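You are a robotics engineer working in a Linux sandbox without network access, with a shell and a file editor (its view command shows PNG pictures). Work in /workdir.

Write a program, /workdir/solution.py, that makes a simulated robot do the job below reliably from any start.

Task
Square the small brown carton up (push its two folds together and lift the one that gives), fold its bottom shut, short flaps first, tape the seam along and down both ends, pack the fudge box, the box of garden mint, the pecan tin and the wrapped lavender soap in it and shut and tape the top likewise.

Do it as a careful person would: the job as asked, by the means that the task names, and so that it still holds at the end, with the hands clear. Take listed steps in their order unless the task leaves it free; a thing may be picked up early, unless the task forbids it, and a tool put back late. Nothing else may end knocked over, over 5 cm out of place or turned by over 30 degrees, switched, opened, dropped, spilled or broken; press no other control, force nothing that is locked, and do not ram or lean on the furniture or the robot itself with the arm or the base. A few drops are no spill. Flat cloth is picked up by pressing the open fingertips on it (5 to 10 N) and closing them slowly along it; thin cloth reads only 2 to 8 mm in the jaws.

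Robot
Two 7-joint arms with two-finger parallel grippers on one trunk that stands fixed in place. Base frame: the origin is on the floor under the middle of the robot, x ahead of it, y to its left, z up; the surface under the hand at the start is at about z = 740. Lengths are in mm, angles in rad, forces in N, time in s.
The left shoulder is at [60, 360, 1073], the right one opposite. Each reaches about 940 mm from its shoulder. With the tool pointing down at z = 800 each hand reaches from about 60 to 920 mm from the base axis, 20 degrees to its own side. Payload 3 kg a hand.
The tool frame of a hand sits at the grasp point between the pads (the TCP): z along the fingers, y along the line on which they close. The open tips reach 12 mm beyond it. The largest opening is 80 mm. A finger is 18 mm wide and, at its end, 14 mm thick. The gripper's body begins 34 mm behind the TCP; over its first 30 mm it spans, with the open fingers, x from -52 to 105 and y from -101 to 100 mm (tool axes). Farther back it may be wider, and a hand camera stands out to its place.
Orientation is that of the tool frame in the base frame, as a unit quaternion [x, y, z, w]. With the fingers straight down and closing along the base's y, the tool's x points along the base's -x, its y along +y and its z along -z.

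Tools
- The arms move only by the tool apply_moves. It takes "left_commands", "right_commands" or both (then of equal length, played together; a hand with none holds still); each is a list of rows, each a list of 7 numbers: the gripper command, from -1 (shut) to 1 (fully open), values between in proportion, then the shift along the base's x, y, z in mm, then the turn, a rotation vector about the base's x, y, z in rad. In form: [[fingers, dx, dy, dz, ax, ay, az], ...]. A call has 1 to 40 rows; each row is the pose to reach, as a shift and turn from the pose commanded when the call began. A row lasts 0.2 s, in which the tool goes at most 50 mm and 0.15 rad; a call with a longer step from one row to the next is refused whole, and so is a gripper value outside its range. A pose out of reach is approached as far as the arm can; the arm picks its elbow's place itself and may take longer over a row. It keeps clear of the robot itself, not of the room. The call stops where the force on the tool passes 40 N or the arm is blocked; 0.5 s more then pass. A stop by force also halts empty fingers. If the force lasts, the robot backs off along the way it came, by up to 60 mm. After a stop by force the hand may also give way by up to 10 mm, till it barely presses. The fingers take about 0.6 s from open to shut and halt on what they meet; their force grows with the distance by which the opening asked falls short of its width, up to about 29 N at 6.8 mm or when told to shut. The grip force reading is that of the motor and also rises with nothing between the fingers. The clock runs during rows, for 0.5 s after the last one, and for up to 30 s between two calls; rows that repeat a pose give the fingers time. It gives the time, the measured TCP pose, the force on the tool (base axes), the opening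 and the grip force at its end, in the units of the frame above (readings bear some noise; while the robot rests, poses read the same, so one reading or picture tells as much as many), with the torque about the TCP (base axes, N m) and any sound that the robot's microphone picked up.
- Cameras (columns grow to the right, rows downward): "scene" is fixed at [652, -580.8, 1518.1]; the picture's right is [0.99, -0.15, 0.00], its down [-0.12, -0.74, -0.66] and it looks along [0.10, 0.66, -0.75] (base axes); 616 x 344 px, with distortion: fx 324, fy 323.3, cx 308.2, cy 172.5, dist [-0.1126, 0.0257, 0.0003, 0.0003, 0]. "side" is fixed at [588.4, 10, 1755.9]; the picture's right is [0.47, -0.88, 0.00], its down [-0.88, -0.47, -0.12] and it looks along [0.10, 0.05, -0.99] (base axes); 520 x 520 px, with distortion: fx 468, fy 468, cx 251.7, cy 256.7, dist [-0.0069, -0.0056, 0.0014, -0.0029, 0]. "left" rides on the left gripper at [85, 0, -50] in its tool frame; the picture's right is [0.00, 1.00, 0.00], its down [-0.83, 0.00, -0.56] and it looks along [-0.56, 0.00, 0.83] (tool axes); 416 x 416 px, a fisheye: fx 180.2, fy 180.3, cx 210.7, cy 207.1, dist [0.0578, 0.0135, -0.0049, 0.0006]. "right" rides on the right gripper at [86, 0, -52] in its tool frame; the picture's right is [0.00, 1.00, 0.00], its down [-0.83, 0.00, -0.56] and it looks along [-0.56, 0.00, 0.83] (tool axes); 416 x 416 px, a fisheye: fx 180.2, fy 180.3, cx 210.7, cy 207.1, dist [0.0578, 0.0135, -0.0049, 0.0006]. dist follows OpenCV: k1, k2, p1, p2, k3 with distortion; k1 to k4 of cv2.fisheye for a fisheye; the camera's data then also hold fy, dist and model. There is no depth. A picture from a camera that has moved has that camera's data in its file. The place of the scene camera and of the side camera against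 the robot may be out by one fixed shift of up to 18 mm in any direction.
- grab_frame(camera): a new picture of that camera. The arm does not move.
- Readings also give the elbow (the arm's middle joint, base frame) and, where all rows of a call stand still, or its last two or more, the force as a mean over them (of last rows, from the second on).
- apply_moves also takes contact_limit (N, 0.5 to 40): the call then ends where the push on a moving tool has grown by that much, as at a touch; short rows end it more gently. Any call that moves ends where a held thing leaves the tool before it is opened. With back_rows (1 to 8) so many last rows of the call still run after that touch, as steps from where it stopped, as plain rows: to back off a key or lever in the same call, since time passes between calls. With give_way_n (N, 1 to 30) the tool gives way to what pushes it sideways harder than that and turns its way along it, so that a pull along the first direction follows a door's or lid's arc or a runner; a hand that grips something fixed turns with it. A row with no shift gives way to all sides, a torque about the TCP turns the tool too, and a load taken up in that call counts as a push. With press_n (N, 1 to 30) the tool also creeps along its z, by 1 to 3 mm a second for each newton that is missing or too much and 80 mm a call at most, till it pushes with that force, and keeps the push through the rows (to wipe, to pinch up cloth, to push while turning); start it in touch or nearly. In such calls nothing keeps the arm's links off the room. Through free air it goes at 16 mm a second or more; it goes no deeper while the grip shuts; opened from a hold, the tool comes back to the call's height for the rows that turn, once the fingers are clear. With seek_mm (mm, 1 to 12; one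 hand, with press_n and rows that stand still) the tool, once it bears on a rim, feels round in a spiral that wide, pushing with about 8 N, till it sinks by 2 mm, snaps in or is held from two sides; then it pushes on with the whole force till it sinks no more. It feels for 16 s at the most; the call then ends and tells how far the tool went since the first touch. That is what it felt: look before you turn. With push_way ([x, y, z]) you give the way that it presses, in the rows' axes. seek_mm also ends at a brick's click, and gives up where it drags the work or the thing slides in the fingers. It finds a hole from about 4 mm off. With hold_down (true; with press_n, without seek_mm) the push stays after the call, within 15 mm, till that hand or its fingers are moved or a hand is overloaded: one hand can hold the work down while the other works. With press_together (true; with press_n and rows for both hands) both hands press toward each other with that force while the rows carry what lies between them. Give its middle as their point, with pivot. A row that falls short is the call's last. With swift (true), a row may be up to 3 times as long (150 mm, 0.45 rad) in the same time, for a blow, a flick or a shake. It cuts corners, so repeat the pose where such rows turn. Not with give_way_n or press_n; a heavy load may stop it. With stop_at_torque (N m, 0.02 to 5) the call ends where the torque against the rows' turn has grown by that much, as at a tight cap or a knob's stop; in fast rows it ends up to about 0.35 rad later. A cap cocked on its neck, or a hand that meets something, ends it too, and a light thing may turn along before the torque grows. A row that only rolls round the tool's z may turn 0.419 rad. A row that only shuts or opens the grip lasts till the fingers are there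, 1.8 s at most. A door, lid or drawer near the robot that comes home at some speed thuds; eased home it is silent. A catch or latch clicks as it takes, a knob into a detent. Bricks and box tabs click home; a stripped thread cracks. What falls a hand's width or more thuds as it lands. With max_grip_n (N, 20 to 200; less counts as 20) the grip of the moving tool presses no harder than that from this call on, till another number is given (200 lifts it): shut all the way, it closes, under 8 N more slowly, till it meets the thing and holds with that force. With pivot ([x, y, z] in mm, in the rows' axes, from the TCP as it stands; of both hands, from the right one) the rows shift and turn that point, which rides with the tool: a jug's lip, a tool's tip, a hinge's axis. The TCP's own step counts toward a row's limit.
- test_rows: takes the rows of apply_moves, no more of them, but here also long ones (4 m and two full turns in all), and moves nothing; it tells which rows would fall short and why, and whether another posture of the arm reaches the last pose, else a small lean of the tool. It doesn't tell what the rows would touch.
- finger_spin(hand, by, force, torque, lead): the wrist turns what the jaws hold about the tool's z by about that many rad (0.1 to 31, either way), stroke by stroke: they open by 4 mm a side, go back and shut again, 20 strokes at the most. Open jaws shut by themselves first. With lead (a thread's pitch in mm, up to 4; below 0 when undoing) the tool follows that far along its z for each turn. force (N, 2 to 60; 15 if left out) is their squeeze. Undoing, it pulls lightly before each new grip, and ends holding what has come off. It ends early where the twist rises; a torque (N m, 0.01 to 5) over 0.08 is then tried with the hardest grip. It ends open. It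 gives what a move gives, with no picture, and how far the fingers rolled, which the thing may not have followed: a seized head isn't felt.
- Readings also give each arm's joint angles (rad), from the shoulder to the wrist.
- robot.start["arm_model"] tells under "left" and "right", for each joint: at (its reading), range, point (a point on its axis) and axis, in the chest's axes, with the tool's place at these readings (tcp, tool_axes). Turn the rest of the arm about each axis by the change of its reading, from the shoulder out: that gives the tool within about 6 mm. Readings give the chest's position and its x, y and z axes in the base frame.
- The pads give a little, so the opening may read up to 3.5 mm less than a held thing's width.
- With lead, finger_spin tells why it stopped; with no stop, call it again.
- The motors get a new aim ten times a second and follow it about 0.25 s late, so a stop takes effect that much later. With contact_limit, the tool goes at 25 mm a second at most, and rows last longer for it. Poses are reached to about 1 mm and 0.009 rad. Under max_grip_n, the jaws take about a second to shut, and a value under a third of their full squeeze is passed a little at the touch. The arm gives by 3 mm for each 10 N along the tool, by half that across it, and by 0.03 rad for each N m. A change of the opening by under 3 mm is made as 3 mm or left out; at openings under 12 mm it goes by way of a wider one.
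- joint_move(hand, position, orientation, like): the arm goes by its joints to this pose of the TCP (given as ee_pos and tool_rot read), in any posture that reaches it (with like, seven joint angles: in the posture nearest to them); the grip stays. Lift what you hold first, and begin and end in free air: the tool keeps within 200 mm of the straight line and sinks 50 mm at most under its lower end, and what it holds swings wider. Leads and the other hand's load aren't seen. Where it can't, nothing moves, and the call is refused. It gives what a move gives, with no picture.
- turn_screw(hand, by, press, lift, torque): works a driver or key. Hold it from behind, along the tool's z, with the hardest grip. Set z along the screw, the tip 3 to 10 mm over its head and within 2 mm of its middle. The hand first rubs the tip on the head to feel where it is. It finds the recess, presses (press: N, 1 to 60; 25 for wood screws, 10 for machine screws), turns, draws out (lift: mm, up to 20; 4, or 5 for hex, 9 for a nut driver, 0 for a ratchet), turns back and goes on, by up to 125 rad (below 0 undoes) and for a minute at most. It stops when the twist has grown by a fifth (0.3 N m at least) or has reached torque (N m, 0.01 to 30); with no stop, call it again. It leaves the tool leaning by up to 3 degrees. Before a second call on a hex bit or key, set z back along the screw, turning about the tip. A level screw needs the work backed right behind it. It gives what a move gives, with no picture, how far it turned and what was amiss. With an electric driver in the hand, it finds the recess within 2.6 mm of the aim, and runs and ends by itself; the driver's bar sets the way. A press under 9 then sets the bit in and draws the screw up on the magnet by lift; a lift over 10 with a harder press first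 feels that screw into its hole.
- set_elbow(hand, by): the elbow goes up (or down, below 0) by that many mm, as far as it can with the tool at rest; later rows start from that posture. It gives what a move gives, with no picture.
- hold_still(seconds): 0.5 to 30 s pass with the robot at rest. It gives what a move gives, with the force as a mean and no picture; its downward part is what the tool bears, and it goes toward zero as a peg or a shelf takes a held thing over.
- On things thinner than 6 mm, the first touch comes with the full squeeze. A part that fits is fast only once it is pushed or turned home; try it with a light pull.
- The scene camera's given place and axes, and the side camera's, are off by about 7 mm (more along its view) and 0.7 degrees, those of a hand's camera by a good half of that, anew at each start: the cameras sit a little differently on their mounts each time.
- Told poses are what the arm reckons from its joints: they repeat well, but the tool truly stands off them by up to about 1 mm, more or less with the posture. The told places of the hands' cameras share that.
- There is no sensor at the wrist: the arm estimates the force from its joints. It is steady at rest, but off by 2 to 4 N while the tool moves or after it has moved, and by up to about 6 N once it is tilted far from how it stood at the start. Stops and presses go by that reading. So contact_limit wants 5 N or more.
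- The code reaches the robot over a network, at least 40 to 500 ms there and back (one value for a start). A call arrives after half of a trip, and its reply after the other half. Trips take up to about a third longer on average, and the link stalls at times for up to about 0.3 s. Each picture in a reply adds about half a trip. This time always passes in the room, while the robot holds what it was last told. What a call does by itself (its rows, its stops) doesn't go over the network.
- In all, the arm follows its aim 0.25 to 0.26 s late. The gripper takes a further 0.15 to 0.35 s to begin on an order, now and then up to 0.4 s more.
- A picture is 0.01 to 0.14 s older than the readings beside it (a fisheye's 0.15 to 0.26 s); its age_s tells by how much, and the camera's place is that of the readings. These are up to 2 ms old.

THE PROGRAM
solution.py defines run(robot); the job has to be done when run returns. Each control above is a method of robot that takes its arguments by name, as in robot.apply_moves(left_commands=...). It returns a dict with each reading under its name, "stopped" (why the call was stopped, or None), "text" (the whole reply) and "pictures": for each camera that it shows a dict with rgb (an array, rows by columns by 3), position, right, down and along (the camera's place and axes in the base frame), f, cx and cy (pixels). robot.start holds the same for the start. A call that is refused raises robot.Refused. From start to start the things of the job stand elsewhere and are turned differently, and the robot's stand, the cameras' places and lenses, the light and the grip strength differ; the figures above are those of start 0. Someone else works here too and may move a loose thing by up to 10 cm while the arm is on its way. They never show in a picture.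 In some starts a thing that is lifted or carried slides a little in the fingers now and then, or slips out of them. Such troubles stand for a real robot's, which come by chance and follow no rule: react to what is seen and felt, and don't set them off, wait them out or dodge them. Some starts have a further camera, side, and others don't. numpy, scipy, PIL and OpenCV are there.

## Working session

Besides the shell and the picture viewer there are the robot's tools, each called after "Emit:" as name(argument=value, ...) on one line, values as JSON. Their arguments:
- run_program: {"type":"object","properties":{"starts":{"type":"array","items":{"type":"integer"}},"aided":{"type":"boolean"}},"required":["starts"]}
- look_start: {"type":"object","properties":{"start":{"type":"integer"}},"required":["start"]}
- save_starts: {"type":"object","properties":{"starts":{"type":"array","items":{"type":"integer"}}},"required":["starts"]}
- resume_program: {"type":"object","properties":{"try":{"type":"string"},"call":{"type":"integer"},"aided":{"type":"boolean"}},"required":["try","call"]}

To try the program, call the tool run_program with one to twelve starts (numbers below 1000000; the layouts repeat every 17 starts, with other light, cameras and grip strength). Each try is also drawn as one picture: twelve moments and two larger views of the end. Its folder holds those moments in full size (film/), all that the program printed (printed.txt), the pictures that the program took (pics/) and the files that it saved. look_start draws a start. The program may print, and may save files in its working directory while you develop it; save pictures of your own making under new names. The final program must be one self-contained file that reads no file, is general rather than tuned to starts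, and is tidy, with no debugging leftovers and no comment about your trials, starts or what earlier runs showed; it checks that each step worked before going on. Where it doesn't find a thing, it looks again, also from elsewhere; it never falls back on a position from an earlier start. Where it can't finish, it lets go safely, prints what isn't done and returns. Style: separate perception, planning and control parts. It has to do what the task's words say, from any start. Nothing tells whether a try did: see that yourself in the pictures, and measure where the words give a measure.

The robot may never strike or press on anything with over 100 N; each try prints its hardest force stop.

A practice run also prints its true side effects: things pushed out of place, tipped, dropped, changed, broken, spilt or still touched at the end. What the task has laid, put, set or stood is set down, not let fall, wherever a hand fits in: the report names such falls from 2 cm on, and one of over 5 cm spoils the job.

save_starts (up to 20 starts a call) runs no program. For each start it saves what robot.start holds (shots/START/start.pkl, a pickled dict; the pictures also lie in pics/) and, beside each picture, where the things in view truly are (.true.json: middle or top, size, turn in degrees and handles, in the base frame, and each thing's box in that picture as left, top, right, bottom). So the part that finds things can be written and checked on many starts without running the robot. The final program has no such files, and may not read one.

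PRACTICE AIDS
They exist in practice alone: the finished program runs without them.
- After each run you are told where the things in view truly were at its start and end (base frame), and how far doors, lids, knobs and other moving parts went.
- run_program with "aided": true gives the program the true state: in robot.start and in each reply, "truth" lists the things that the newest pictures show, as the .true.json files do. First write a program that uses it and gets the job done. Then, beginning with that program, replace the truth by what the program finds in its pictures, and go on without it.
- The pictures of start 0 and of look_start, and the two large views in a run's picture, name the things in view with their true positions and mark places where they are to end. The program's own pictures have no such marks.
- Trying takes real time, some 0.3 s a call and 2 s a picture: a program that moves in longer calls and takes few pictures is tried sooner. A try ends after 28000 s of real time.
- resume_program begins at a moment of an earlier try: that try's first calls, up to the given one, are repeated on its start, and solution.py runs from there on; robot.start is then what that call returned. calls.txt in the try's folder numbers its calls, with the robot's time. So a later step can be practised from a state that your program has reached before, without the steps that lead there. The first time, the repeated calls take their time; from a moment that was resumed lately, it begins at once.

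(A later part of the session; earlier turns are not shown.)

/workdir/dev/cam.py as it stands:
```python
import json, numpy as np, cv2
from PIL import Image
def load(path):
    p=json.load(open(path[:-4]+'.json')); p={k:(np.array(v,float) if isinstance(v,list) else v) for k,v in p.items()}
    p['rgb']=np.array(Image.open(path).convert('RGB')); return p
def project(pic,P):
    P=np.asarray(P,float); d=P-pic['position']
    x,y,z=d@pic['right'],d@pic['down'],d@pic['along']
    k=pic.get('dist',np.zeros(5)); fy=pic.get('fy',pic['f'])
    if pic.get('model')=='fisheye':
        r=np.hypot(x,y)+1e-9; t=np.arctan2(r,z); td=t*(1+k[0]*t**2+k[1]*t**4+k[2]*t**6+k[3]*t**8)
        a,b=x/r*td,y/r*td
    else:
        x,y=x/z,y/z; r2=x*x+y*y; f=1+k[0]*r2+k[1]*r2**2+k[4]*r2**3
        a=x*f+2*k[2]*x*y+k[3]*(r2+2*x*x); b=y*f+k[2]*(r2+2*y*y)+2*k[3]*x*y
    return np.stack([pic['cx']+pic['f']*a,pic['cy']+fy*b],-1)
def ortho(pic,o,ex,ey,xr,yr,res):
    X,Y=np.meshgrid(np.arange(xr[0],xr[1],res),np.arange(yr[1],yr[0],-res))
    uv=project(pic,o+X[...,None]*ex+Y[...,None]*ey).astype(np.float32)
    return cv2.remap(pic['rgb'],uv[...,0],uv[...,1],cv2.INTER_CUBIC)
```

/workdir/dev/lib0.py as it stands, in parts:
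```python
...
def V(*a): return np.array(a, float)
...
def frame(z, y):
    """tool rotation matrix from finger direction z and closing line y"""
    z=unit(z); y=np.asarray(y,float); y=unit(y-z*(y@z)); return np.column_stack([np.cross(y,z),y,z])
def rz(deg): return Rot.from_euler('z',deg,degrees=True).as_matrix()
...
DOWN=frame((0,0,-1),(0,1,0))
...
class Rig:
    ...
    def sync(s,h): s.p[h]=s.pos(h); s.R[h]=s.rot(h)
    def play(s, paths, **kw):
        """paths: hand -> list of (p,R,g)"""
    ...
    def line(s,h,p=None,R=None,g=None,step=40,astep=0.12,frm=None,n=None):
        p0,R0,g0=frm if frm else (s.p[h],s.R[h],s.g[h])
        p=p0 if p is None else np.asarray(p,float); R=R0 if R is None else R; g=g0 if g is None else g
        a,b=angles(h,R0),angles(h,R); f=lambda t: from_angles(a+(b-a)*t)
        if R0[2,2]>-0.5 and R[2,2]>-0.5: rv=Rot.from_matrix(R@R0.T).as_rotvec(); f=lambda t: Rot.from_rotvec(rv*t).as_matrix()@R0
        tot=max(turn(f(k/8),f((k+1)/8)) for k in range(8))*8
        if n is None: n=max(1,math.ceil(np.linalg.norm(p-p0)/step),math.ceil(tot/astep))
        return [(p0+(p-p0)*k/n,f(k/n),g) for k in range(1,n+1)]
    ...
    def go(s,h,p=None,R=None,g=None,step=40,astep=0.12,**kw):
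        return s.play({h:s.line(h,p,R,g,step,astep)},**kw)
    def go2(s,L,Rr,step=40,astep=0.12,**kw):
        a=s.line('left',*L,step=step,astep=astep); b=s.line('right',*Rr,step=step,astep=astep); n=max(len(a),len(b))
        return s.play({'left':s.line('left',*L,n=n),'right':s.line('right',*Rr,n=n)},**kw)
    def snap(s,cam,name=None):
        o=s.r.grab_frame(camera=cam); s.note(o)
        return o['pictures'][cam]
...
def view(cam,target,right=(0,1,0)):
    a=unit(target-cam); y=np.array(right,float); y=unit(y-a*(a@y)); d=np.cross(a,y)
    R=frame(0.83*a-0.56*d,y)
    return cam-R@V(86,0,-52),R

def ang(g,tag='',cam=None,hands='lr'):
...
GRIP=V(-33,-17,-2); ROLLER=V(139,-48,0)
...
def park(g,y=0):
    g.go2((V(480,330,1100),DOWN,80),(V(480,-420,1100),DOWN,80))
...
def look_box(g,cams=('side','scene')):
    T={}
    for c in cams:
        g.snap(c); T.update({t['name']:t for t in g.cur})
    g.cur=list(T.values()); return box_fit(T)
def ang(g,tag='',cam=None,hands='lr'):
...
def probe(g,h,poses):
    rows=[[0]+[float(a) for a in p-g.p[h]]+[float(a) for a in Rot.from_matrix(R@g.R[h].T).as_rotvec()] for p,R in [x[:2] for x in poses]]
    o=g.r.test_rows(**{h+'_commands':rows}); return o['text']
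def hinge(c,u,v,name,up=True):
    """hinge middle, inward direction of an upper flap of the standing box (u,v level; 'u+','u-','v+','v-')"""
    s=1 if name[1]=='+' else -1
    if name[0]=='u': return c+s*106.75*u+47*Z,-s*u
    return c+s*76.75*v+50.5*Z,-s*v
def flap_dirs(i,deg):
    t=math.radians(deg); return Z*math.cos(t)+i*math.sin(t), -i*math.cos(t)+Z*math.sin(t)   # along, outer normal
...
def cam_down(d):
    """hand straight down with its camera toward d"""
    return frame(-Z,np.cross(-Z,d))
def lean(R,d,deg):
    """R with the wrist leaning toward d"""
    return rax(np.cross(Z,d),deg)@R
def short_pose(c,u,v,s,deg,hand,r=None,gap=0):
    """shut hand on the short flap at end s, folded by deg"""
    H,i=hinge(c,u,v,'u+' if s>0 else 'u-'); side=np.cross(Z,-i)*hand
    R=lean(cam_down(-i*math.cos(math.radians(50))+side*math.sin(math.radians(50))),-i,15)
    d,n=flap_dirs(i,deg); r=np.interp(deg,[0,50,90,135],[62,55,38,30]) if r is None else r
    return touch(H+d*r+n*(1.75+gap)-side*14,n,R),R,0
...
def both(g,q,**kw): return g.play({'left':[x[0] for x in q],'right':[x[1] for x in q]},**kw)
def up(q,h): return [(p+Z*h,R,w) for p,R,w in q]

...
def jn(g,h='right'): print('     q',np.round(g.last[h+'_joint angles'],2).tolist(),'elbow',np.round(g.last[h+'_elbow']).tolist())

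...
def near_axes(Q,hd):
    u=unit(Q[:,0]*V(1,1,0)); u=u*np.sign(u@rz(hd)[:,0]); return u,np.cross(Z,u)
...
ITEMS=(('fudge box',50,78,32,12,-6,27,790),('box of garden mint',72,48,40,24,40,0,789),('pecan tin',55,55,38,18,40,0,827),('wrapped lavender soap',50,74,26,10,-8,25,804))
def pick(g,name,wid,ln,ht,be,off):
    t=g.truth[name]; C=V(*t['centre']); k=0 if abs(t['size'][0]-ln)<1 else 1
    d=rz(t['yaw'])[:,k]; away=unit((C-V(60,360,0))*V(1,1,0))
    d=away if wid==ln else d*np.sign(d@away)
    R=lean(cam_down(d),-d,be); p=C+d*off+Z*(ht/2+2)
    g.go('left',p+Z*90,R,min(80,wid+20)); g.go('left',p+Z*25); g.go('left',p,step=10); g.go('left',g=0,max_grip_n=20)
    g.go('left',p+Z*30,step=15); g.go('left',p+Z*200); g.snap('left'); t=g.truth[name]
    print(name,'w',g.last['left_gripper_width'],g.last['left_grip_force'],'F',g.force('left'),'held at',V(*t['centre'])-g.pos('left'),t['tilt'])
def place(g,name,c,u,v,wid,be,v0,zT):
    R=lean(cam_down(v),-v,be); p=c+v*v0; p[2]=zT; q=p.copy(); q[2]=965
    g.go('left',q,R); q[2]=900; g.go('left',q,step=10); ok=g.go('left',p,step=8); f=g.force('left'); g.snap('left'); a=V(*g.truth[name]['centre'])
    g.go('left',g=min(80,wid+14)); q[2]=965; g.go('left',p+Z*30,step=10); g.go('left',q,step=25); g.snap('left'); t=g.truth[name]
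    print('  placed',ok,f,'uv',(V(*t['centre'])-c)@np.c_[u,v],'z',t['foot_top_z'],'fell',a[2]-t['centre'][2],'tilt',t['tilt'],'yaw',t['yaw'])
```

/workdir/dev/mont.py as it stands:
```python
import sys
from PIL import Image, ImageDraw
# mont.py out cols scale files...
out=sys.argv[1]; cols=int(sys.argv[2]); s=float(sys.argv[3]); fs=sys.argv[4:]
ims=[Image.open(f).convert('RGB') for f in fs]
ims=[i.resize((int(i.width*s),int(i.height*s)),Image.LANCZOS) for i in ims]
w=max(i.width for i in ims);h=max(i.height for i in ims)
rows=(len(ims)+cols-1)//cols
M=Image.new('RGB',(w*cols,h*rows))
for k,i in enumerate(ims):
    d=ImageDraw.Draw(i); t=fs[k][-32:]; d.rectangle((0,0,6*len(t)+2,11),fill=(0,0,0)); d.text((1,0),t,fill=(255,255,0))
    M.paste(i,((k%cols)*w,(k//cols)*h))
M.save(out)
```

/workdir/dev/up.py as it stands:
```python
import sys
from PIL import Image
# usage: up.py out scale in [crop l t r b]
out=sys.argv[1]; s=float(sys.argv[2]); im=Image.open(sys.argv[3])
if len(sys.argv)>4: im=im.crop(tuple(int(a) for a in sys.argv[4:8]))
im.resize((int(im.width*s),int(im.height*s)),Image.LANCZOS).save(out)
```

```bash
cd /workdir && python3 - <<'E'
s=open('dev/lib0.py').read()
s=s.replace("""    g.go('left',p+Z*90,R,min(80,wid+20)); g.go('left',p+Z*25)""","""    g.go('left',V(*g.p['left'][:2],max(985,g.p['left'][2]))); g.go('left',V(p[0],p[1],985),R,min(80,wid+20)); g.go('left',p+Z*25)""")
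s=s.replace("g.go('left',p+Z*30,step=15); g.go('left',p+Z*200); g.snap","g.go('left',p+Z*30,step=15); g.go('left',V(p[0],p[1],985)); g.snap")
s=s.replace("q=p.copy(); q[2]=965\n","q=p.copy(); q[2]=985\n")
open('dev/lib0.py','w').write(s)
E
cat > dev/e13.py <<'E'
def run(robot):
    g=Rig(robot); g.strict=1
    for name,wid,ln,ht,be,v0,off,zT in ITEMS[2:]:
        c,Q,th=look_box(g,('scene','side')); u,v=near_axes(Q,-90); ang(g,'box',hands='')
        pick(g,name,wid,ln,ht,be,off); place(g,name,c,u,v,wid,be,v0,zT)
    g.go('left',V(*g.p['left'][:2],1000))
    g.go('left',*view(c+Z*300-v*60,c,-u)); g.snap('left')
    park(g); ang(g,'end',('scene','side'))
E
cat dev/lib0.py dev/e13.py > solution.py
```

```text
(no output)
```

Emit:
resume_program(try="054_start8", call=312, aided=true)

```text
start 8: the program ran to its end; ended at 647 s after 42 calls; force stops 0; side effects: none; picture: runs/055_start8/film.png
truly, at the start (base frame, mm): small brown carton middle [624.0, -102.0, 742.0], turned -88.0 degrees; fudge box middle [643.0, 136.0, 760.0], turned 53.0 degrees; small brown carton inside top [579.0, -103.0, 818.0], turned -88.0 degrees; box of garden mint middle [564.0, 197.0, 764.0], turned 53.0 degrees; pecan tin middle [702.0, 213.0, 763.0], turned 53.0 degrees; wrapped lavender soap middle [626.0, 271.0, 757.0], turned 53.0 degrees; small brown carton front bottom flap middle [535.0, -104.0, 742.0], turned to 0.0 degrees (shut 90.0, open 0.0); small brown carton left bottom flap middle [538.0, -74.0, 748.0], turned to 0.0 degrees (shut 90.0, open 0.0); small brown carton back bottom flap middle [539.0, -254.0, 751.0], turned to 0.0 degrees (shut 90.0, open 0.0); wooden gift tray middle [631.0, 202.0, 745.0], turned 53.0 degrees; small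 brown carton left wall middle [623.0, -71.0, 748.0], turned to 2.0 degrees (shut 90.0, open 0.0); small brown carton back wall middle [628.0, -251.0, 751.0], turned to 178.0 degrees (shut 90.0, open 0.0); small brown carton right bottom flap middle [543.0, -284.0, 744.0], turned to -0.0 degrees (shut 90.0, open 0.0); small brown carton right wall middle [628.0, -282.0, 744.0], turned to 2.0 degrees (shut 90.0, open 0.0); small brown carton left top flap middle [708.0, -69.0, 748.0], turned to 0.0 degrees (shut 90.0, open 0.0); small brown carton front top flap middle [712.0, -99.0, 742.0], turned to 0.0 degrees (shut 90.0, open 0.0)
truly, at the end (base frame, mm): small brown carton middle [569.0, -83.0, 792.0], turned 69.0 degrees; fudge box middle [611.0, -98.0, 760.0], turned -22.0 degrees; box of garden mint middle [678.0, -125.0, 767.0], turned 69.0 degrees; pecan tin middle [678.0, -124.0, 806.0], turned 44.0 degrees; wrapped lavender soap middle [610.0, -98.0, 789.0], turned 69.0 degrees; lid middle [650.0, 560.0, 1010.0], turned 90.0 degrees; small brown carton left top flap middle [603.0, -209.0, 877.0], turned to -0.3 degrees (shut 90.0, open 0.0); water bottle middle [650.0, 560.0, 906.0], turned 90.0 degrees; small brown carton left wall middle [603.0, -209.0, 792.0], turned to 89.0 degrees (shut 90.0, open 0.0); blue tape gun middle [665.0, -481.0, 769.0], turned -3.0 degrees; pill dish middle [370.0, 580.0, 810.0], turned 0.0 degrees; wooden gift tray middle [631.0, 202.0, 745.0], turned 53.0 degrees; small brown carton front top flap middle [536.0, -70.0, 856.0], turned to -70.3 degrees (shut 90.0, open 0.0)
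truly, parts that move: small brown carton front bottom flap turns from 90 (shut) to 0 (open) degrees: 0 at the start, 0 to 90.2 on the way, 90.1 at the end; small brown carton left bottom flap turns from 90 (shut) to 0 (open) degrees: 0 at the start, 0 to 90 on the way, 89.8 at the end; small brown carton back bottom flap turns from 90 (shut) to 0 (open) degrees: 0 at the start, 0 to 90.3 on the way, 90.2 at the end; small brown carton left wall turns from 90 (shut) to 0 (open) degrees: 2 at the start, 2 to 89 on the way, 89 at the end; small brown carton back wall turns from 90 (shut) to 0 (open) degrees: 178 at the start, 91 to 178 on the way, 91 at the end; small brown carton right bottom flap turns from 90 (shut) to 0 (open) degrees: -0 at the start, -0 to 90 on the way, 89.8 at the end; small brown carton right wall turns from 90 (shut) to 0 (open) degrees: 2 at the start, 2 to 89 on the way, 89 at the end; small brown carton left top flap turns from 90 (shut) to 0 (open) degrees: 0 at the start, -0.7 to 0 on the way, -0.3 at the end
[box] W89.0 B 90,90,90,90 T -0,0,-70,-70 c[642,-110,792] u69/-0 v90
pecan tin w 53.7 18.7 F [ 0.3  1.  -0.8] held at [ -0.5  -0.3 -20.5] 0
  placed True [0.5 0.5 0.8] uv [ 0.4 39.3] z [787.0, 825.0] fell 0.0 tilt 0 yaw 44.0
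[box] W89.0 B 90,90,90,90 T -0,0,-70,-70 c[642,-110,792] u69/-0 v90
wrapped lavender soap w 49.6 19.1 F [ 0.   1.6 -1.2] held at [-20.5  14.4 -14.5] 0
  placed True [0.9 0.8 0.6] uv [  0.6 -33.5] z [775.0, 802.0] fell 0.0 tilt 0 yaw 69.0
[end] W89.0 B ?,?,?,? T -0,?,-70,? c[641,-109,792] u69/0 v90 |l [478,330,1096] F[1,0,1] |r [480,-421,1100] F[1,-1,-2]
```

```bash
cd /workdir && tail -3 runs/055_start8/calls.txt && cat >> dev/lib0.py <<'E'

def overfold(g,c,u,v,top=150,hold=10):
    P=lambda a,**k:(short_pose(c,u,v,-1,a,-1,**k),short_pose(c,u,v,1,a,-1,**k))
    g.go2(*up(P(0,gap=15),80)); g.go2(*P(0,gap=15)); ang(g,'ready','scene')
    both(g,[P(a) for a in np.linspace(0,90,16)]); ang(g,90)
    both(g,[P(a,r=np.interp(a,[90,135],[38,36])) for a in np.linspace(95,top,12)]); ang(g,top,'scene'); g.r.hold_still(seconds=hold)
    both(g,[P(a,r=36,gap=2) for a in np.linspace(top,70,7)]); g.go2(*up(P(70,r=36),130)); ang(g,'rest','scene',hands='')
E
cat > dev/e13.py <<'E'
def run(robot):
    g=Rig(robot); g.strict=1
    c,Q,th=look_box(g,('scene','side')); u,v=near_axes(Q,-90)
    overfold(g,c,u,v); jn(g,'left'); jn(g)
    park(g); ang(g,'end',('scene','side'))
    c,Q,th=look_box(g,('scene','side')); u,v=near_axes(Q,-90)
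    H,i=hinge(c,u,v,'v-'); d,n=flap_dirs(i,-70)
    for sg in (1,-1):
        R=frame(-d,sg*n); print(R[:,0],probe(g,'right',[(H+d*130+Z*60,R),(H+d*55,R)]))
E
cat dev/lib0.py dev/e13.py > solution.py
```

```text
352 646.7 s apply_moves
353 646.8 s grab_frame
354 647.0 s grab_frame
```

View /workdir/runs/055_start8/film.png

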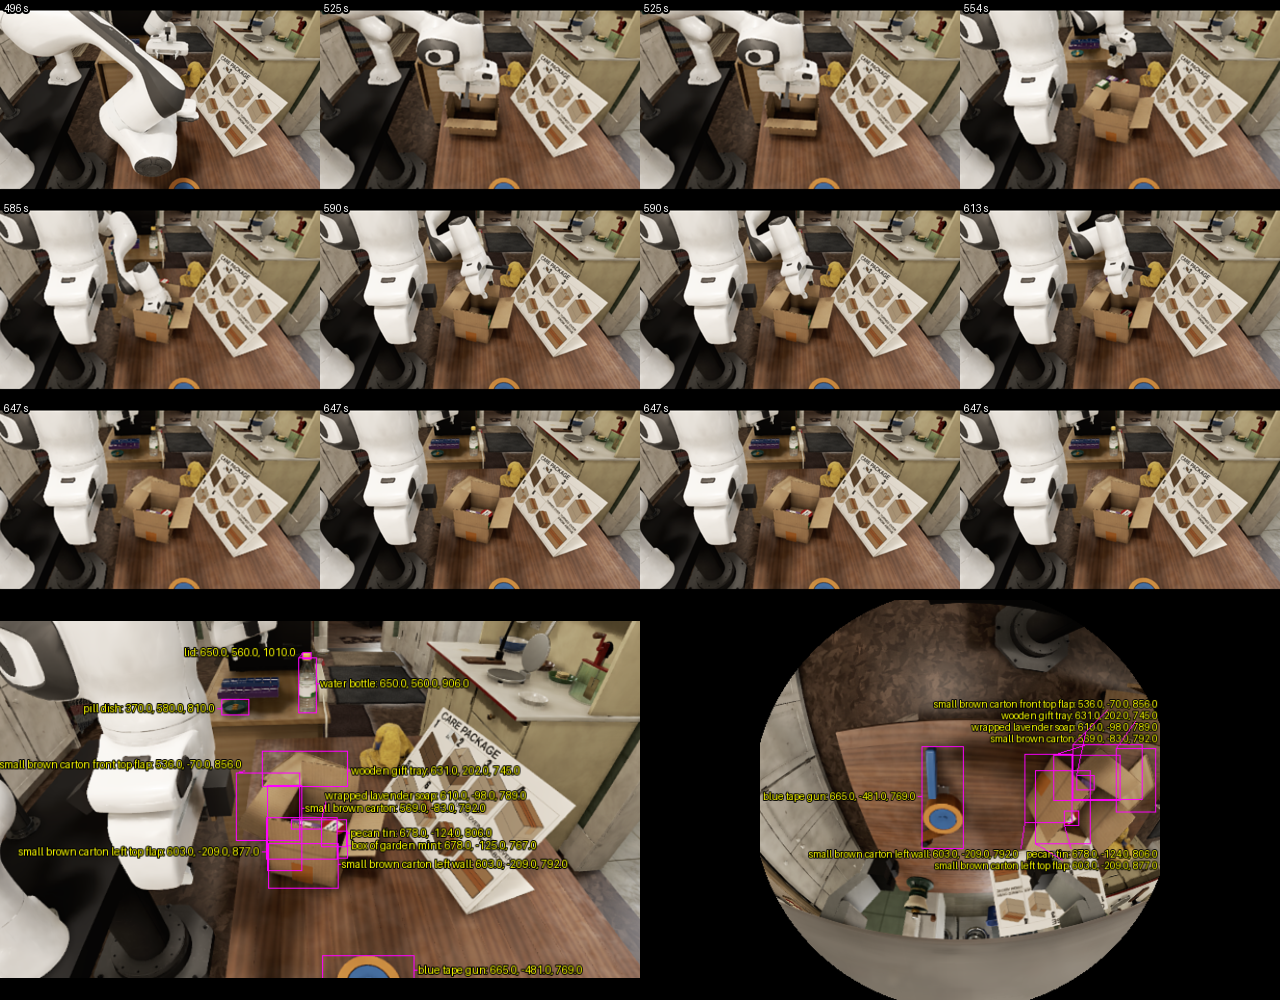

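Emit:
resume_program(try="055_start8", call=352, aided=true)

```text
start 8: the program ran to its end; ended at 682 s after 19 calls; force stops 0; side effects: none; picture: runs/056_start8/film.png
truly, at the start (base frame, mm): small brown carton middle [624.0, -102.0, 742.0], turned -88.0 degrees; fudge box middle [643.0, 136.0, 760.0], turned 53.0 degrees; small brown carton inside top [579.0, -103.0, 818.0], turned -88.0 degrees; box of garden mint middle [564.0, 197.0, 764.0], turned 53.0 degrees; pecan tin middle [702.0, 213.0, 763.0], turned 53.0 degrees; wrapped lavender soap middle [626.0, 271.0, 757.0], turned 53.0 degrees; small brown carton front bottom flap middle [535.0, -104.0, 742.0], turned to 0.0 degrees (shut 90.0, open 0.0); small brown carton left bottom flap middle [538.0, -74.0, 748.0], turned to 0.0 degrees (shut 90.0, open 0.0); small brown carton back bottom flap middle [539.0, -254.0, 751.0], turned to 0.0 degrees (shut 90.0, open 0.0); wooden gift tray middle [631.0, 202.0, 745.0], turned 53.0 degrees; small brown carton left wall middle [623.0, -71.0, 748.0], turned to 2.0 degrees (shut 90.0, open 0.0); small brown carton back wall middle [628.0, -251.0, 751.0], turned to 178.0 degrees (shut 90.0, open 0.0); small brown carton right bottom flap middle [543.0, -284.0, 744.0], turned to -0.0 degrees (shut 90.0, open 0.0); small brown carton right wall middle [628.0, -282.0, 744.0], turned to 2.0 degrees (shut 90.0, open 0.0); small brown carton left top flap middle [708.0, -69.0, 748.0], turned to 0.0 degrees (shut 90.0, open 0.0); small brown carton front top flap middle [712.0, -99.0, 742.0], turned to 0.0 degrees (shut 90.0, open 0.0)
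truly, at the end (base frame, mm): small brown carton middle [568.0, -84.0, 792.0], turned 69.0 degrees; fudge box middle [610.0, -99.0, 760.0], turned -22.0 degrees; small brown carton inside top [640.0, -112.0, 748.0], turned 69.0 degrees; box of garden mint middle [677.0, -126.0, 767.0], turned 68.0 degrees; pecan tin middle [677.0, -126.0, 806.0], turned 44.0 degrees; wrapped lavender soap middle [609.0, -99.0, 789.0], turned 68.0 degrees; lid middle [650.0, 560.0, 1010.0], turned 90.0 degrees; water bottle middle [650.0, 560.0, 906.0], turned 90.0 degrees; small brown carton left top flap middle [614.0, -174.0, 842.0], turned to 85.6 degrees (shut 90.0, open 0.0); small brown carton left wall middle [601.0, -210.0, 792.0], turned to 89.0 degrees (shut 90.0, open 0.0); blue tape gun middle [665.0, -481.0, 769.0], turned -3.0 degrees; pill dish middle [370.0, 580.0, 810.0], turned 0.0 degrees; wooden gift tray middle [631.0, 202.0, 745.0], turned 53.0 degrees; small brown carton front top flap middle [535.0, -70.0, 856.0], turned to -70.3 degrees (shut 90.0, open 0.0); small brown carton back top flap middle [746.0, -151.0, 856.0], turned to -70.3 degrees (shut 90.0, open 0.0)
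truly, parts that move: small brown carton front bottom flap turns from 90 (shut) to 0 (open) degrees: 0 at the start, 0 to 90.1 on the way, 90.1 at the end; small brown carton left bottom flap turns from 90 (shut) to 0 (open) degrees: 0 at the start, 0 to 89.9 on the way, 89.8 at the end; small brown carton back bottom flap turns from 90 (shut) to 0 (open) degrees: 0 at the start, 0 to 90.2 on the way, 90.1 at the end; small brown carton left wall turns from 90 (shut) to 0 (open) degrees: 2 at the start, 2 to 89 on the way, 89 at the end; small brown carton back wall turns from 90 (shut) to 0 (open) degrees: 178 at the start, 91 to 178 on the way, 91 at the end; small brown carton right bottom flap turns from 90 (shut) to 0 (open) degrees: -0 at the start, -0 to 89.9 on the way, 89.8 at the end; small brown carton right wall turns from 90 (shut) to 0 (open) degrees: 2 at the start, 2 to 89 on the way, 89 at the end; small brown carton left top flap turns from 90 (shut) to 0 (open) degrees: 0 at the start, -0.3 to 141.7 on the way, 85.6 at the end
[ready] W89.0 B 90,90,?,90 T -0,0,-70,-70 c[642,-110,792] u69/0 v90 |l [676,30,909] F[0,-1,1] |r [605,-247,908] F[1,-2,-1]
[90] W89.0 B 90,90,?,90 T 86,84,-70,-70 c[642,-110,792] u69/0 v90 |l [651,-50,860] F[2,5,5] |r [632,-166,859] F[-3,-4,5]
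[150] W89.0 B 90,90,90,90 T 141,145,-70,? c[640,-111,792] u69/-0 v90 |l [654,-38,826] F[-1,-4,4] |r [625,-179,826] F[2,4,-1]
[rest] W89.0 B 90,90,?,90 T 86,88,-70,-70 c[640,-111,792] u69/0 v90
     q [0.04, 0.62, 0.6, 1.53, -0.09, 1.03, -2.22] elbow [297.0, 303.0, 1290.0]
     q [2.18, -0.44, -1.88, 2.14, -0.31, 0.72, 0.12] elbow [214.0, -444.0, 1348.0]
[end] W89.0 B ?,?,?,? T 86,?,-70,-70 c[640,-111,792] u69/0 v90 |l [480,331,1100] F[1,1,2] |r [480,-419,1099] F[0,1,0]
[-0.4 -0.9 -0. ] every row is in reach
[0.4 0.9 0. ] right hand would fall short: row 1 (row 1: joint 5, 6 at its end (1 is at the shoulder); short by 4.0 mm and 0.017 rad; another posture of the arm reaches the last pose)
```

```bash
cd /workdir && tail -6 runs/056_start8/calls.txt && cat >> dev/lib0.py <<'E'

QH={'left':[0,0.1,0,2.0,0,0.95,0.0],'right':[0,0.1,0,2.0,0,0.95,0.0]}
def jm(g,h,p,R,like=None):
    o=g.r.joint_move(hand=h,position=[float(a) for a in p],orientation=[float(a) for a in Rot.from_matrix(R).as_quat()],like=like or QH[h]); g.last=o; g.sync(h); jn(g,h)
def pinch_pose(c,u,v,name,a,cam,r=55):
    H,i=hinge(c,u,v,name); d,n=flap_dirs(i,a); R=frame(-d,np.cross(-d,cam)); return H+d*r,R
def long_pose(c,u,v,s,deg,r=None,gap=0,w=50):
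    H,i=hinge(c,u,v,'v+' if s>0 else 'v-'); lam=np.interp(deg,[-75,-40,0],[50,40,25]); R=lean(cam_down(-i),-i,lam)
    d,n=flap_dirs(i,deg); r=np.interp(deg,[0,50,90],[60,56,40]) if r is None else r
    if deg<-lam: return H+d*75+n*(1.75+gap)+R@V(9,0,15-12),R,w
    return H+d*r+n*(1.75+gap)+R@V(9*np.clip((65-deg)/7,-1,1),0,-12),R,w
E
cat > dev/e13.py <<'E'
def run(robot):
    g=Rig(robot); g.strict=1
    c,Q,th=look_box(g,('scene','side')); u,v=near_axes(Q,-90)
    jm(g,'right',V(480,-420,1100),DOWN)
    P=lambda a,r=55:pinch_pose(c,u,v,'v-',a,u,r)
    g.go('right',P(-70,130)[0]+Z*90,P(-70)[1],40); g.go('right',*P(-70,110)); g.go('right',*P(-70),step=15); jn(g); g.go('right',g=0); ang(g,'pinch','scene',hands='r')
    g.play({'right':[P(a)+(0,) for a in range(-65,1,5)]}); ang(g,'0','scene',hands='r')
    hd=math.degrees(math.atan2(u[1],u[0])); c2=V(620,-110,c[2])
    path=[]
    for t in np.linspace(0,1,31)[1:]:
        Y=rz((-10-hd)*t); p,R=P(0); path.append((c+(c2-c)*t+Y@(p-c),Y@R,0))
    g.play({'right':path}); ang(g,'yaw','scene',hands='r'); jn(g)
    g.go('right',g=60); ang(g,'open','scene',hands='r'); g.go('right',g.p['right']+Z*80); park(g); ang(g,'free',('scene','side'))
    c,Q,th=look_box(g,('scene','side')); u,v=near_axes(Q,0)
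    P=lambda a,b,**k:(long_pose(c,u,v,1,a,**k),long_pose(c,u,v,-1,b,**k))
    g.go2(*up(P(-85,-55,gap=10),130)); g.go2(*P(-85,-55,gap=10)); ang(g,'ready','scene')
    both(g,[P(a,min(-40,max(a,-55))) for a in np.linspace(-80,-40,9)]); ang(g,-40,'scene')
    both(g,[P(a,a) for a in np.linspace(-35,30,14)]); ang(g,30,'scene')
    both(g,[P(a,a) for a in np.linspace(35,90,12)]); ang(g,90,'scene'); robot.hold_still(seconds=5)
    both(g,[P(a,a,gap=3) for a in np.linspace(85,10,12)]); g.go2(*up(P(10,10,gap=3),90)); park(g); ang(g,'rest',('scene','side'))
E
cat dev/lib0.py dev/e13.py > solution.py
```

```text
366 680.9 s grab_frame
367 681.1 s grab_frame
368 681.3 s grab_frame
369 681.5 s grab_frame
370 681.7 s test_rows
371 681.8 s test_rows
```

Emit:
resume_program(try="056_start8", call=365, aided=true)

```text
start 8: the program ran to its end; ended at 743 s after 35 calls; force stops 0; side effects: none; picture: runs/057_start8/film.png
truly, at the start (base frame, mm): small brown carton middle [624.0, -102.0, 742.0], turned -88.0 degrees; fudge box middle [643.0, 136.0, 760.0], turned 53.0 degrees; small brown carton inside top [579.0, -103.0, 818.0], turned -88.0 degrees; box of garden mint middle [564.0, 197.0, 764.0], turned 53.0 degrees; pecan tin middle [702.0, 213.0, 763.0], turned 53.0 degrees; wrapped lavender soap middle [626.0, 271.0, 757.0], turned 53.0 degrees; small brown carton front bottom flap middle [535.0, -104.0, 742.0], turned to 0.0 degrees (shut 90.0, open 0.0); small brown carton left bottom flap middle [538.0, -74.0, 748.0], turned to 0.0 degrees (shut 90.0, open 0.0); small brown carton back bottom flap middle [539.0, -254.0, 751.0], turned to 0.0 degrees (shut 90.0, open 0.0); wooden gift tray middle [631.0, 202.0, 745.0], turned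 53.0 degrees; small brown carton left wall middle [623.0, -71.0, 748.0], turned to 2.0 degrees (shut 90.0, open 0.0); small brown carton back wall middle [628.0, -251.0, 751.0], turned to 178.0 degrees (shut 90.0, open 0.0); small brown carton right bottom flap middle [543.0, -284.0, 744.0], turned to -0.0 degrees (shut 90.0, open 0.0); small brown carton right wall middle [628.0, -282.0, 744.0], turned to 2.0 degrees (shut 90.0, open 0.0); small brown carton left top flap middle [708.0, -69.0, 748.0], turned to 0.0 degrees (shut 90.0, open 0.0); small brown carton front top flap middle [712.0, -99.0, 742.0], turned to 0.0 degrees (shut 90.0, open 0.0)
truly, at the end (base frame, mm): small brown carton middle [623.0, -119.0, 792.0], turned 169.0 degrees; fudge box middle [629.0, -75.0, 759.0], turned 79.0 degrees; small brown carton inside top [637.0, -44.0, 748.0], turned 169.0 degrees; box of garden mint middle [644.0, -4.0, 767.0], turned 169.0 degrees; pecan tin middle [643.0, -5.0, 806.0], turned 144.0 degrees; wrapped lavender soap middle [631.0, -76.0, 788.0], turned 169.0 degrees; lid middle [650.0, 560.0, 1010.0], turned 90.0 degrees; water bottle middle [650.0, 560.0, 906.0], turned 90.0 degrees; small brown carton front top flap middle [620.0, -132.0, 879.0], turned to -19.8 degrees (shut 90.0, open 0.0); small brown carton back top flap middle [655.0, 66.0, 859.0], turned to -65.3 degrees (shut 90.0, open 0.0); blue tape gun middle [665.0, -481.0, 769.0], turned -3.0 degrees; pill dish middle [370.0, 580.0, 810.0], turned 0.0 degrees; wooden gift tray middle [631.0, 202.0, 745.0], turned 53.0 degrees
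truly, parts that move: small brown carton front bottom flap turns from 90 (shut) to 0 (open) degrees: 0 at the start, 0 to 90.1 on the way, 90 at the end; small brown carton left bottom flap turns from 90 (shut) to 0 (open) degrees: 0 at the start, 0 to 89.8 on the way, 89.7 at the end; small brown carton back bottom flap turns from 90 (shut) to 0 (open) degrees: 0 at the start, 0 to 90.2 on the way, 90 at the end; small brown carton left wall turns from 90 (shut) to 0 (open) degrees: 2 at the start, 2 to 89 on the way, 89 at the end; small brown carton back wall turns from 90 (shut) to 0 (open) degrees: 178 at the start, 91 to 178 on the way, 91 at the end; small brown carton right bottom flap turns from 90 (shut) to 0 (open) degrees: -0 at the start, -0 to 89.8 on the way, 89.7 at the end; small brown carton right wall turns from 90 (shut) to 0 (open) degrees: 2 at the start, 2 to 89 on the way, 89 at the end; small brown carton left top flap turns from 90 (shut) to 0 (open) degrees: 0 at the start, -0.3 to 141.7 on the way, 85.5 at the end
     q [-0.13, -0.39, -0.01, 2.41, -0.0, 1.13, -0.14] elbow [15.0, -354.0, 1396.0]
     q [-1.07, -1.21, 1.88, 2.38, -0.79, 0.16, 0.8] elbow [-18.0, -55.0, 1161.0]
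[pinch] W89.0 B 90,90,90,90 T 86,88,-70,-70 c[640,-111,792] u69/-0 v90 |r [520,-63,862] F[-2,2,-3]
[0] W89.0 B 90,90,90,90 T 86,88,-0,-70 c[640,-111,792] u69/0 v90 |r [569,-83,899] F[0,-1,3]
[yaw] W89.0 B 90,90,90,90 T 86,88,-0,-70 c[621,-110,792] u169/0 v90 |r [606,-185,899] F[1,0,3]
     q [-2.16, -0.41, 2.45, 2.12, 0.39, 0.75, -2.92] elbow [205.0, -236.0, 1338.0]
[open] W89.0 B 90,90,90,90 T 86,88,-20,-70 c[621,-110,792] u169/0 v90 |r [606,-185,898] F[0,0,0]
[free] W90.0 B ?,?,?,? T 86,88,-20,-70 c[621,-110,792] u170/-0 v90 |l [480,330,1099] F[1,1,1] |r [480,-420,1100] F[0,0,-1]
[ready] W89.0 B 90,90,90,90 T 86,88,-20,-108 c[621,-114,792] u169/-0 v90 |l [649,44,828] F[-1,-1,1] |r [594,-256,868] F[1,-2,0]
[-40] W89.0 B 90,90,90,90 T 85,88,-20,-65 c[620,-128,792] u170/0 v90 |l [644,18,891] F[0,-2,0] |r [597,-239,891] F[1,-3,1]
[30] W89.0 B ?,90,90,90 T 85,88,-2,-65 c[629,-80,792] u170/0 v90 |l [632,-49,900] F[0,0,0] |r [609,-172,900] F[0,-3,0]
[90] W89.0 B 90,90,90,90 T 88,88,-19,? c[635,-45,792] u170/-0 v90 |l [627,-77,859] F[0,-1,0] |r [614,-143,859] F[2,-2,1]
[rest] W90.0 B ?,?,?,? T ?,?,-20,-65 c[636,-43,792] u170/0 v90 |l [479,329,1100] F[0,1,0] |r [480,-420,1100] F[0,0,-1]
```

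```bash
cd /workdir && python3 dev/up.py v/x.png 4 shots/8/pics/000_scene.png 370 60 600 300; ls runs/046_start8/pics | tail -12; cat runs/046_start8/printed.txt
```

```text
250_side.json
250_side.png
253_side.json
253_side.png
256_side.json
256_side.png
257_scene.json
257_scene.png
262_left.json
262_left.png
265_left.json
265_left.png
start c[-32.  20.  -2.] rel14  box [ 618. -103.] F [ 1. -3. 11.] Tz -0.44 w 23.1 L [-1. -4. -1.]
hold c[-33.  20.  -1.] rel15  box [ 618. -104.] F [ 2. -2.  6.] Tz -0.48 w 23.5 L [-2.  1. 19.]
    heard: rip
off c[-35.  16.  -1.] rel8  box [ 618. -104.] F [ 3. -2. -3.] Tz 0.49 w 22.4 L [-5.  0. 19.]
    heard: rip
turn c[-35.  15.  -1.] rel6  box [ 621. -104.] F [ 2. -0. -2.] Tz 0.53 w 23.5 L [ 4. -2. 18.]
     q [-0.55, 0.52, 0.84, 2.81, 2.0, 1.24, -2.07] elbow [266.0, -414.0, 1321.0]
    heard: rip
press c[-33.  18.  -1.] rel11  box [ 622. -104.] F [-9. -0. -2.] Tz 0.24 w 22.1 L [ 6. -2. 17.]
    heard: rip
z-25 c[-32.  18.  -1.] rel11  box [ 622. -104.] F [-7.  0. -1.] Tz 0.07 w 22.1 L [ 6. -2. 17.]
    heard: rip
z-40 c[-32.  17.  -1.] rel10  box [ 622. -104.] F [-5.  1. -0.] Tz 0.07 w 22.1 L [ 6. -2. 17.]
z-55 c[-32.  18.  -1.] rel11  box [ 622. -104.] F [-6. -2. -1.] Tz 0.21 w 22.1 L [ 6. -2. 17.]
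pitched
psi-10 c[-32.  18.  -1.] rel11  box [ 623. -104.] F [-4.  1. -2.] Tz 0.47 w 22.1 L [ 6. -2. 18.]
pitched
psi0 c[-32.  17.  -1.] rel11  box [ 623. -104.] F [-1. -1. -2.] Tz 0.69 w 22.1 L [ 5. -1. 18.]
pitched
psi10 c[-32.  17.  -1.] rel10  box [ 623. -104.] F [-0. -0. -2.] Tz 0.62 w 22.1 L [ 6. -2. 18.]
pitched
psi20 c[-32.  17.  -1.] rel10  box [ 622. -104.] F [ 2. -1. -2.] Tz 0.50 w 22.1 L [ 6. -1. 18.]
pitched
psi30 c[-33.  17.  -1.] rel10  box [ 622. -104.] F [ 2. -2. -2.] Tz 0.50 w 22.1 L [ 4.  0. 19.]
off c[-32.  18.  -1.] rel11  box [ 622. -104.] F [ 3. -0. -3.] Tz 0.60 w 22.1 L [ 4. -1. 19.]
    heard: snap
```

View /workdir/v/x.png

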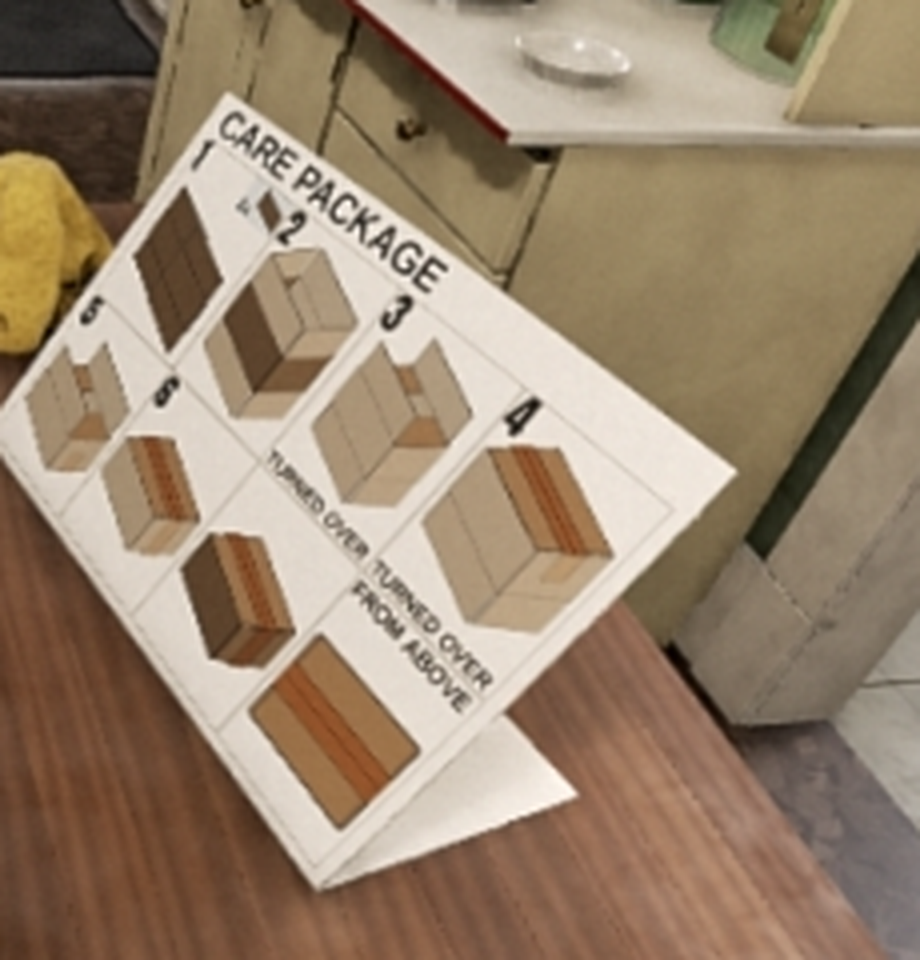

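```bash
cd /workdir && ls v/ && ls runs/043_start8/pics | head -20 && for r in runs/0*; do grep -l "take_gun(g)" $r/solution.py >/dev/null && sed -n '/^def run/,$p' $r/solution.py | grep -q "gun" && echo $r $(ls $r/pics | grep -c png); done
```

```text
1.png
2.png
3.png
4.png
5.png
6.png
a.png
b.png
c.png
d.png
s0.png
s1.png
s2.png
s3.png
s4.png
s5.png
x.png
135_side.json
135_side.png
136_scene.json
136_scene.png
146_side.json
146_side.png
147_scene.json
147_scene.png
163_side.json
163_side.png
164_scene.json
164_scene.png
181_side.json
181_side.png
182_scene.json
182_scene.png
186_side.json
186_side.png
187_right.json
187_right.png
runs/011_start8 16
runs/013_start8 6
runs/042_start8 7
runs/043_start8 17
runs/044_start8 9
runs/045_start8 25
runs/046_start8 20
runs/047_start8 11
```

```bash
cd /workdir && ls runs/011_start8/pics runs/013_start8/pics | grep png | tr '\n' ' '; python3 dev/mont.py v/x.png 4 1 runs/011_start8/pics/*right.png runs/011_start8/pics/*left.png
```

```text
000_left.png 000_right.png 000_scene.png 000_side.png 002_right.png 003_side.png 012_side.png 017_left.png 024_left.png 026_left.png 029_left.png 031_left.png 033_left.png 036_left.png 038_left.png 039_side.png 045_left.png 052_left.png 057_left.png 059_left.png 062_left.png 063_side.png 
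```

View /workdir/v/x.png

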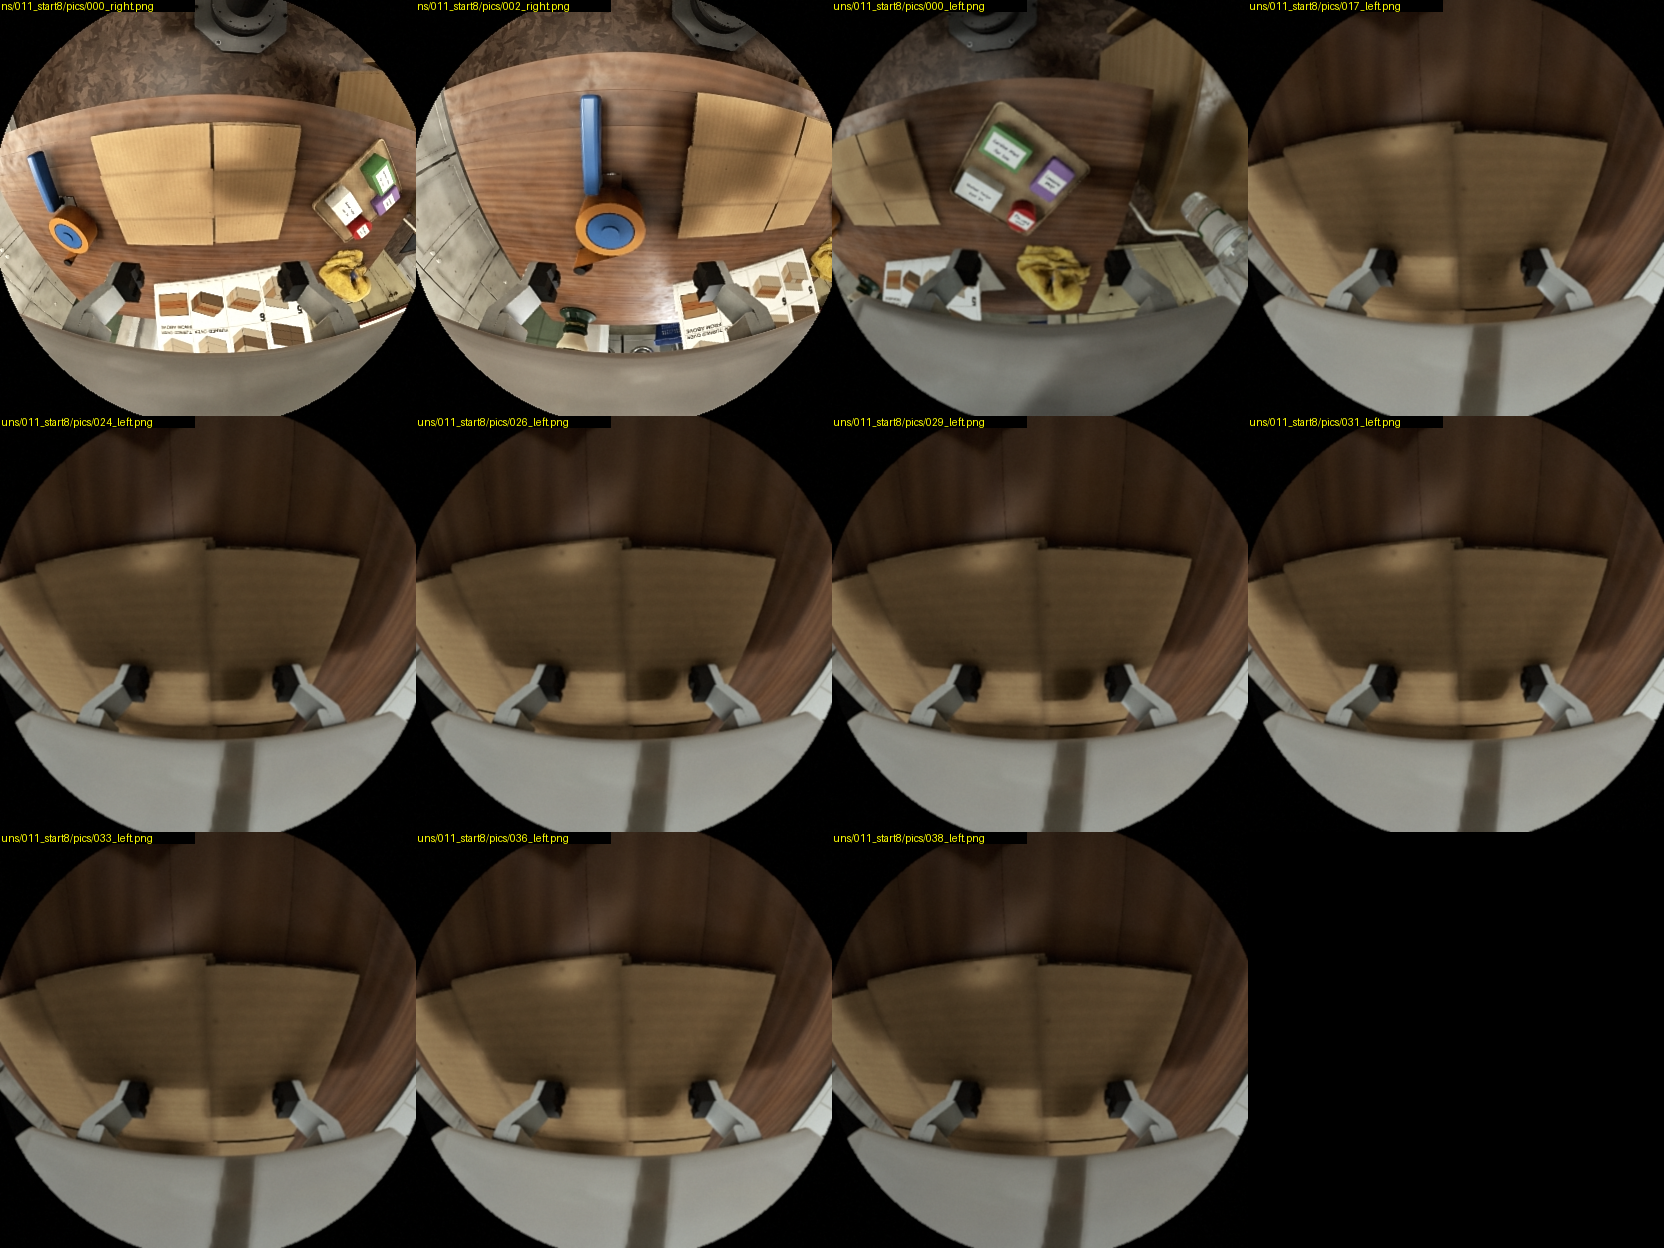

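```bash
cd /workdir && python3 - <<'E'
import sys; sys.path.insert(0,'dev')
from cam import *; from lib0 import *
import glob
out=[]
for f in ['runs/011_start8/pics/002_right.png']+sorted(glob.glob('runs/013_start8/pics/*right.png'))[1:2]:
    p=load(f); print(f,p['position'])
    for z in (769,):
        G=rz(-3); im=ortho(p,V(665,-482,z),G[:,0],G[:,1],(-180,180),(-90,90),0.5)
        im=np.clip(im*1.4,0,255).astype(np.uint8).copy()
        for x in range(-150,151,50): cv2.line(im,(int((x+180)*2),350),(int((x+180)*2),360),(255,255,0),1)
        for P in (GRIP,ROLLER): cv2.circle(im,(int((P[0]+180)*2),int((90-P[1])*2)),3,(0,255,0),-1)
        out.append(im)
Image.fromarray(np.vstack(out)).save('v/x.png')
E
ls runs/042_start8/pics runs/044_start8/pics runs/043_start8/pics | grep -E "left|right" | grep png | tr '\n' ' '
```

```text
runs/011_start8/pics/002_right.png [ 515.7 -452.3 1002.6]
180_right.png 187_right.png 209_left.png 211_left.png 213_left.png 216_left.png 225_left.png 243_left.png 
```

View /workdir/v/x.png

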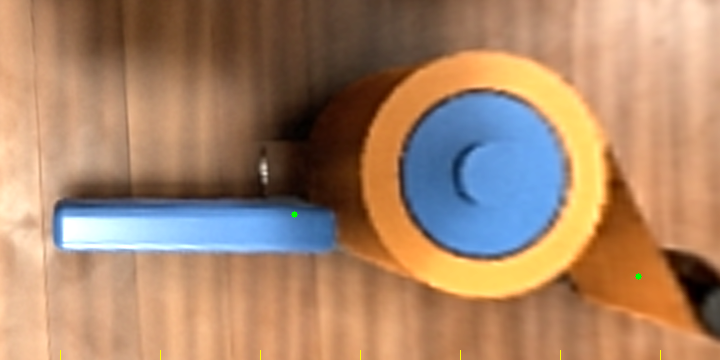

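```bash
cd /workdir && ls runs/04[3456]_start8/pics/*left.png runs/013_start8/pics/*left.png; python3 dev/mont.py v/x.png 3 1.2 runs/043_start8/pics/209_left.png runs/043_start8/pics/211_left.png runs/043_start8/pics/213_left.png
```

```text
runs/013_start8/pics/045_left.png
runs/013_start8/pics/052_left.png
runs/013_start8/pics/057_left.png
runs/013_start8/pics/059_left.png
runs/013_start8/pics/062_left.png
runs/043_start8/pics/209_left.png
runs/043_start8/pics/211_left.png
runs/043_start8/pics/213_left.png
runs/044_start8/pics/216_left.png
runs/044_start8/pics/225_left.png
runs/044_start8/pics/243_left.png
runs/045_start8/pics/216_left.png
runs/045_start8/pics/259_left.png
runs/046_start8/pics/216_left.png
runs/046_start8/pics/262_left.png
runs/046_start8/pics/265_left.png
```

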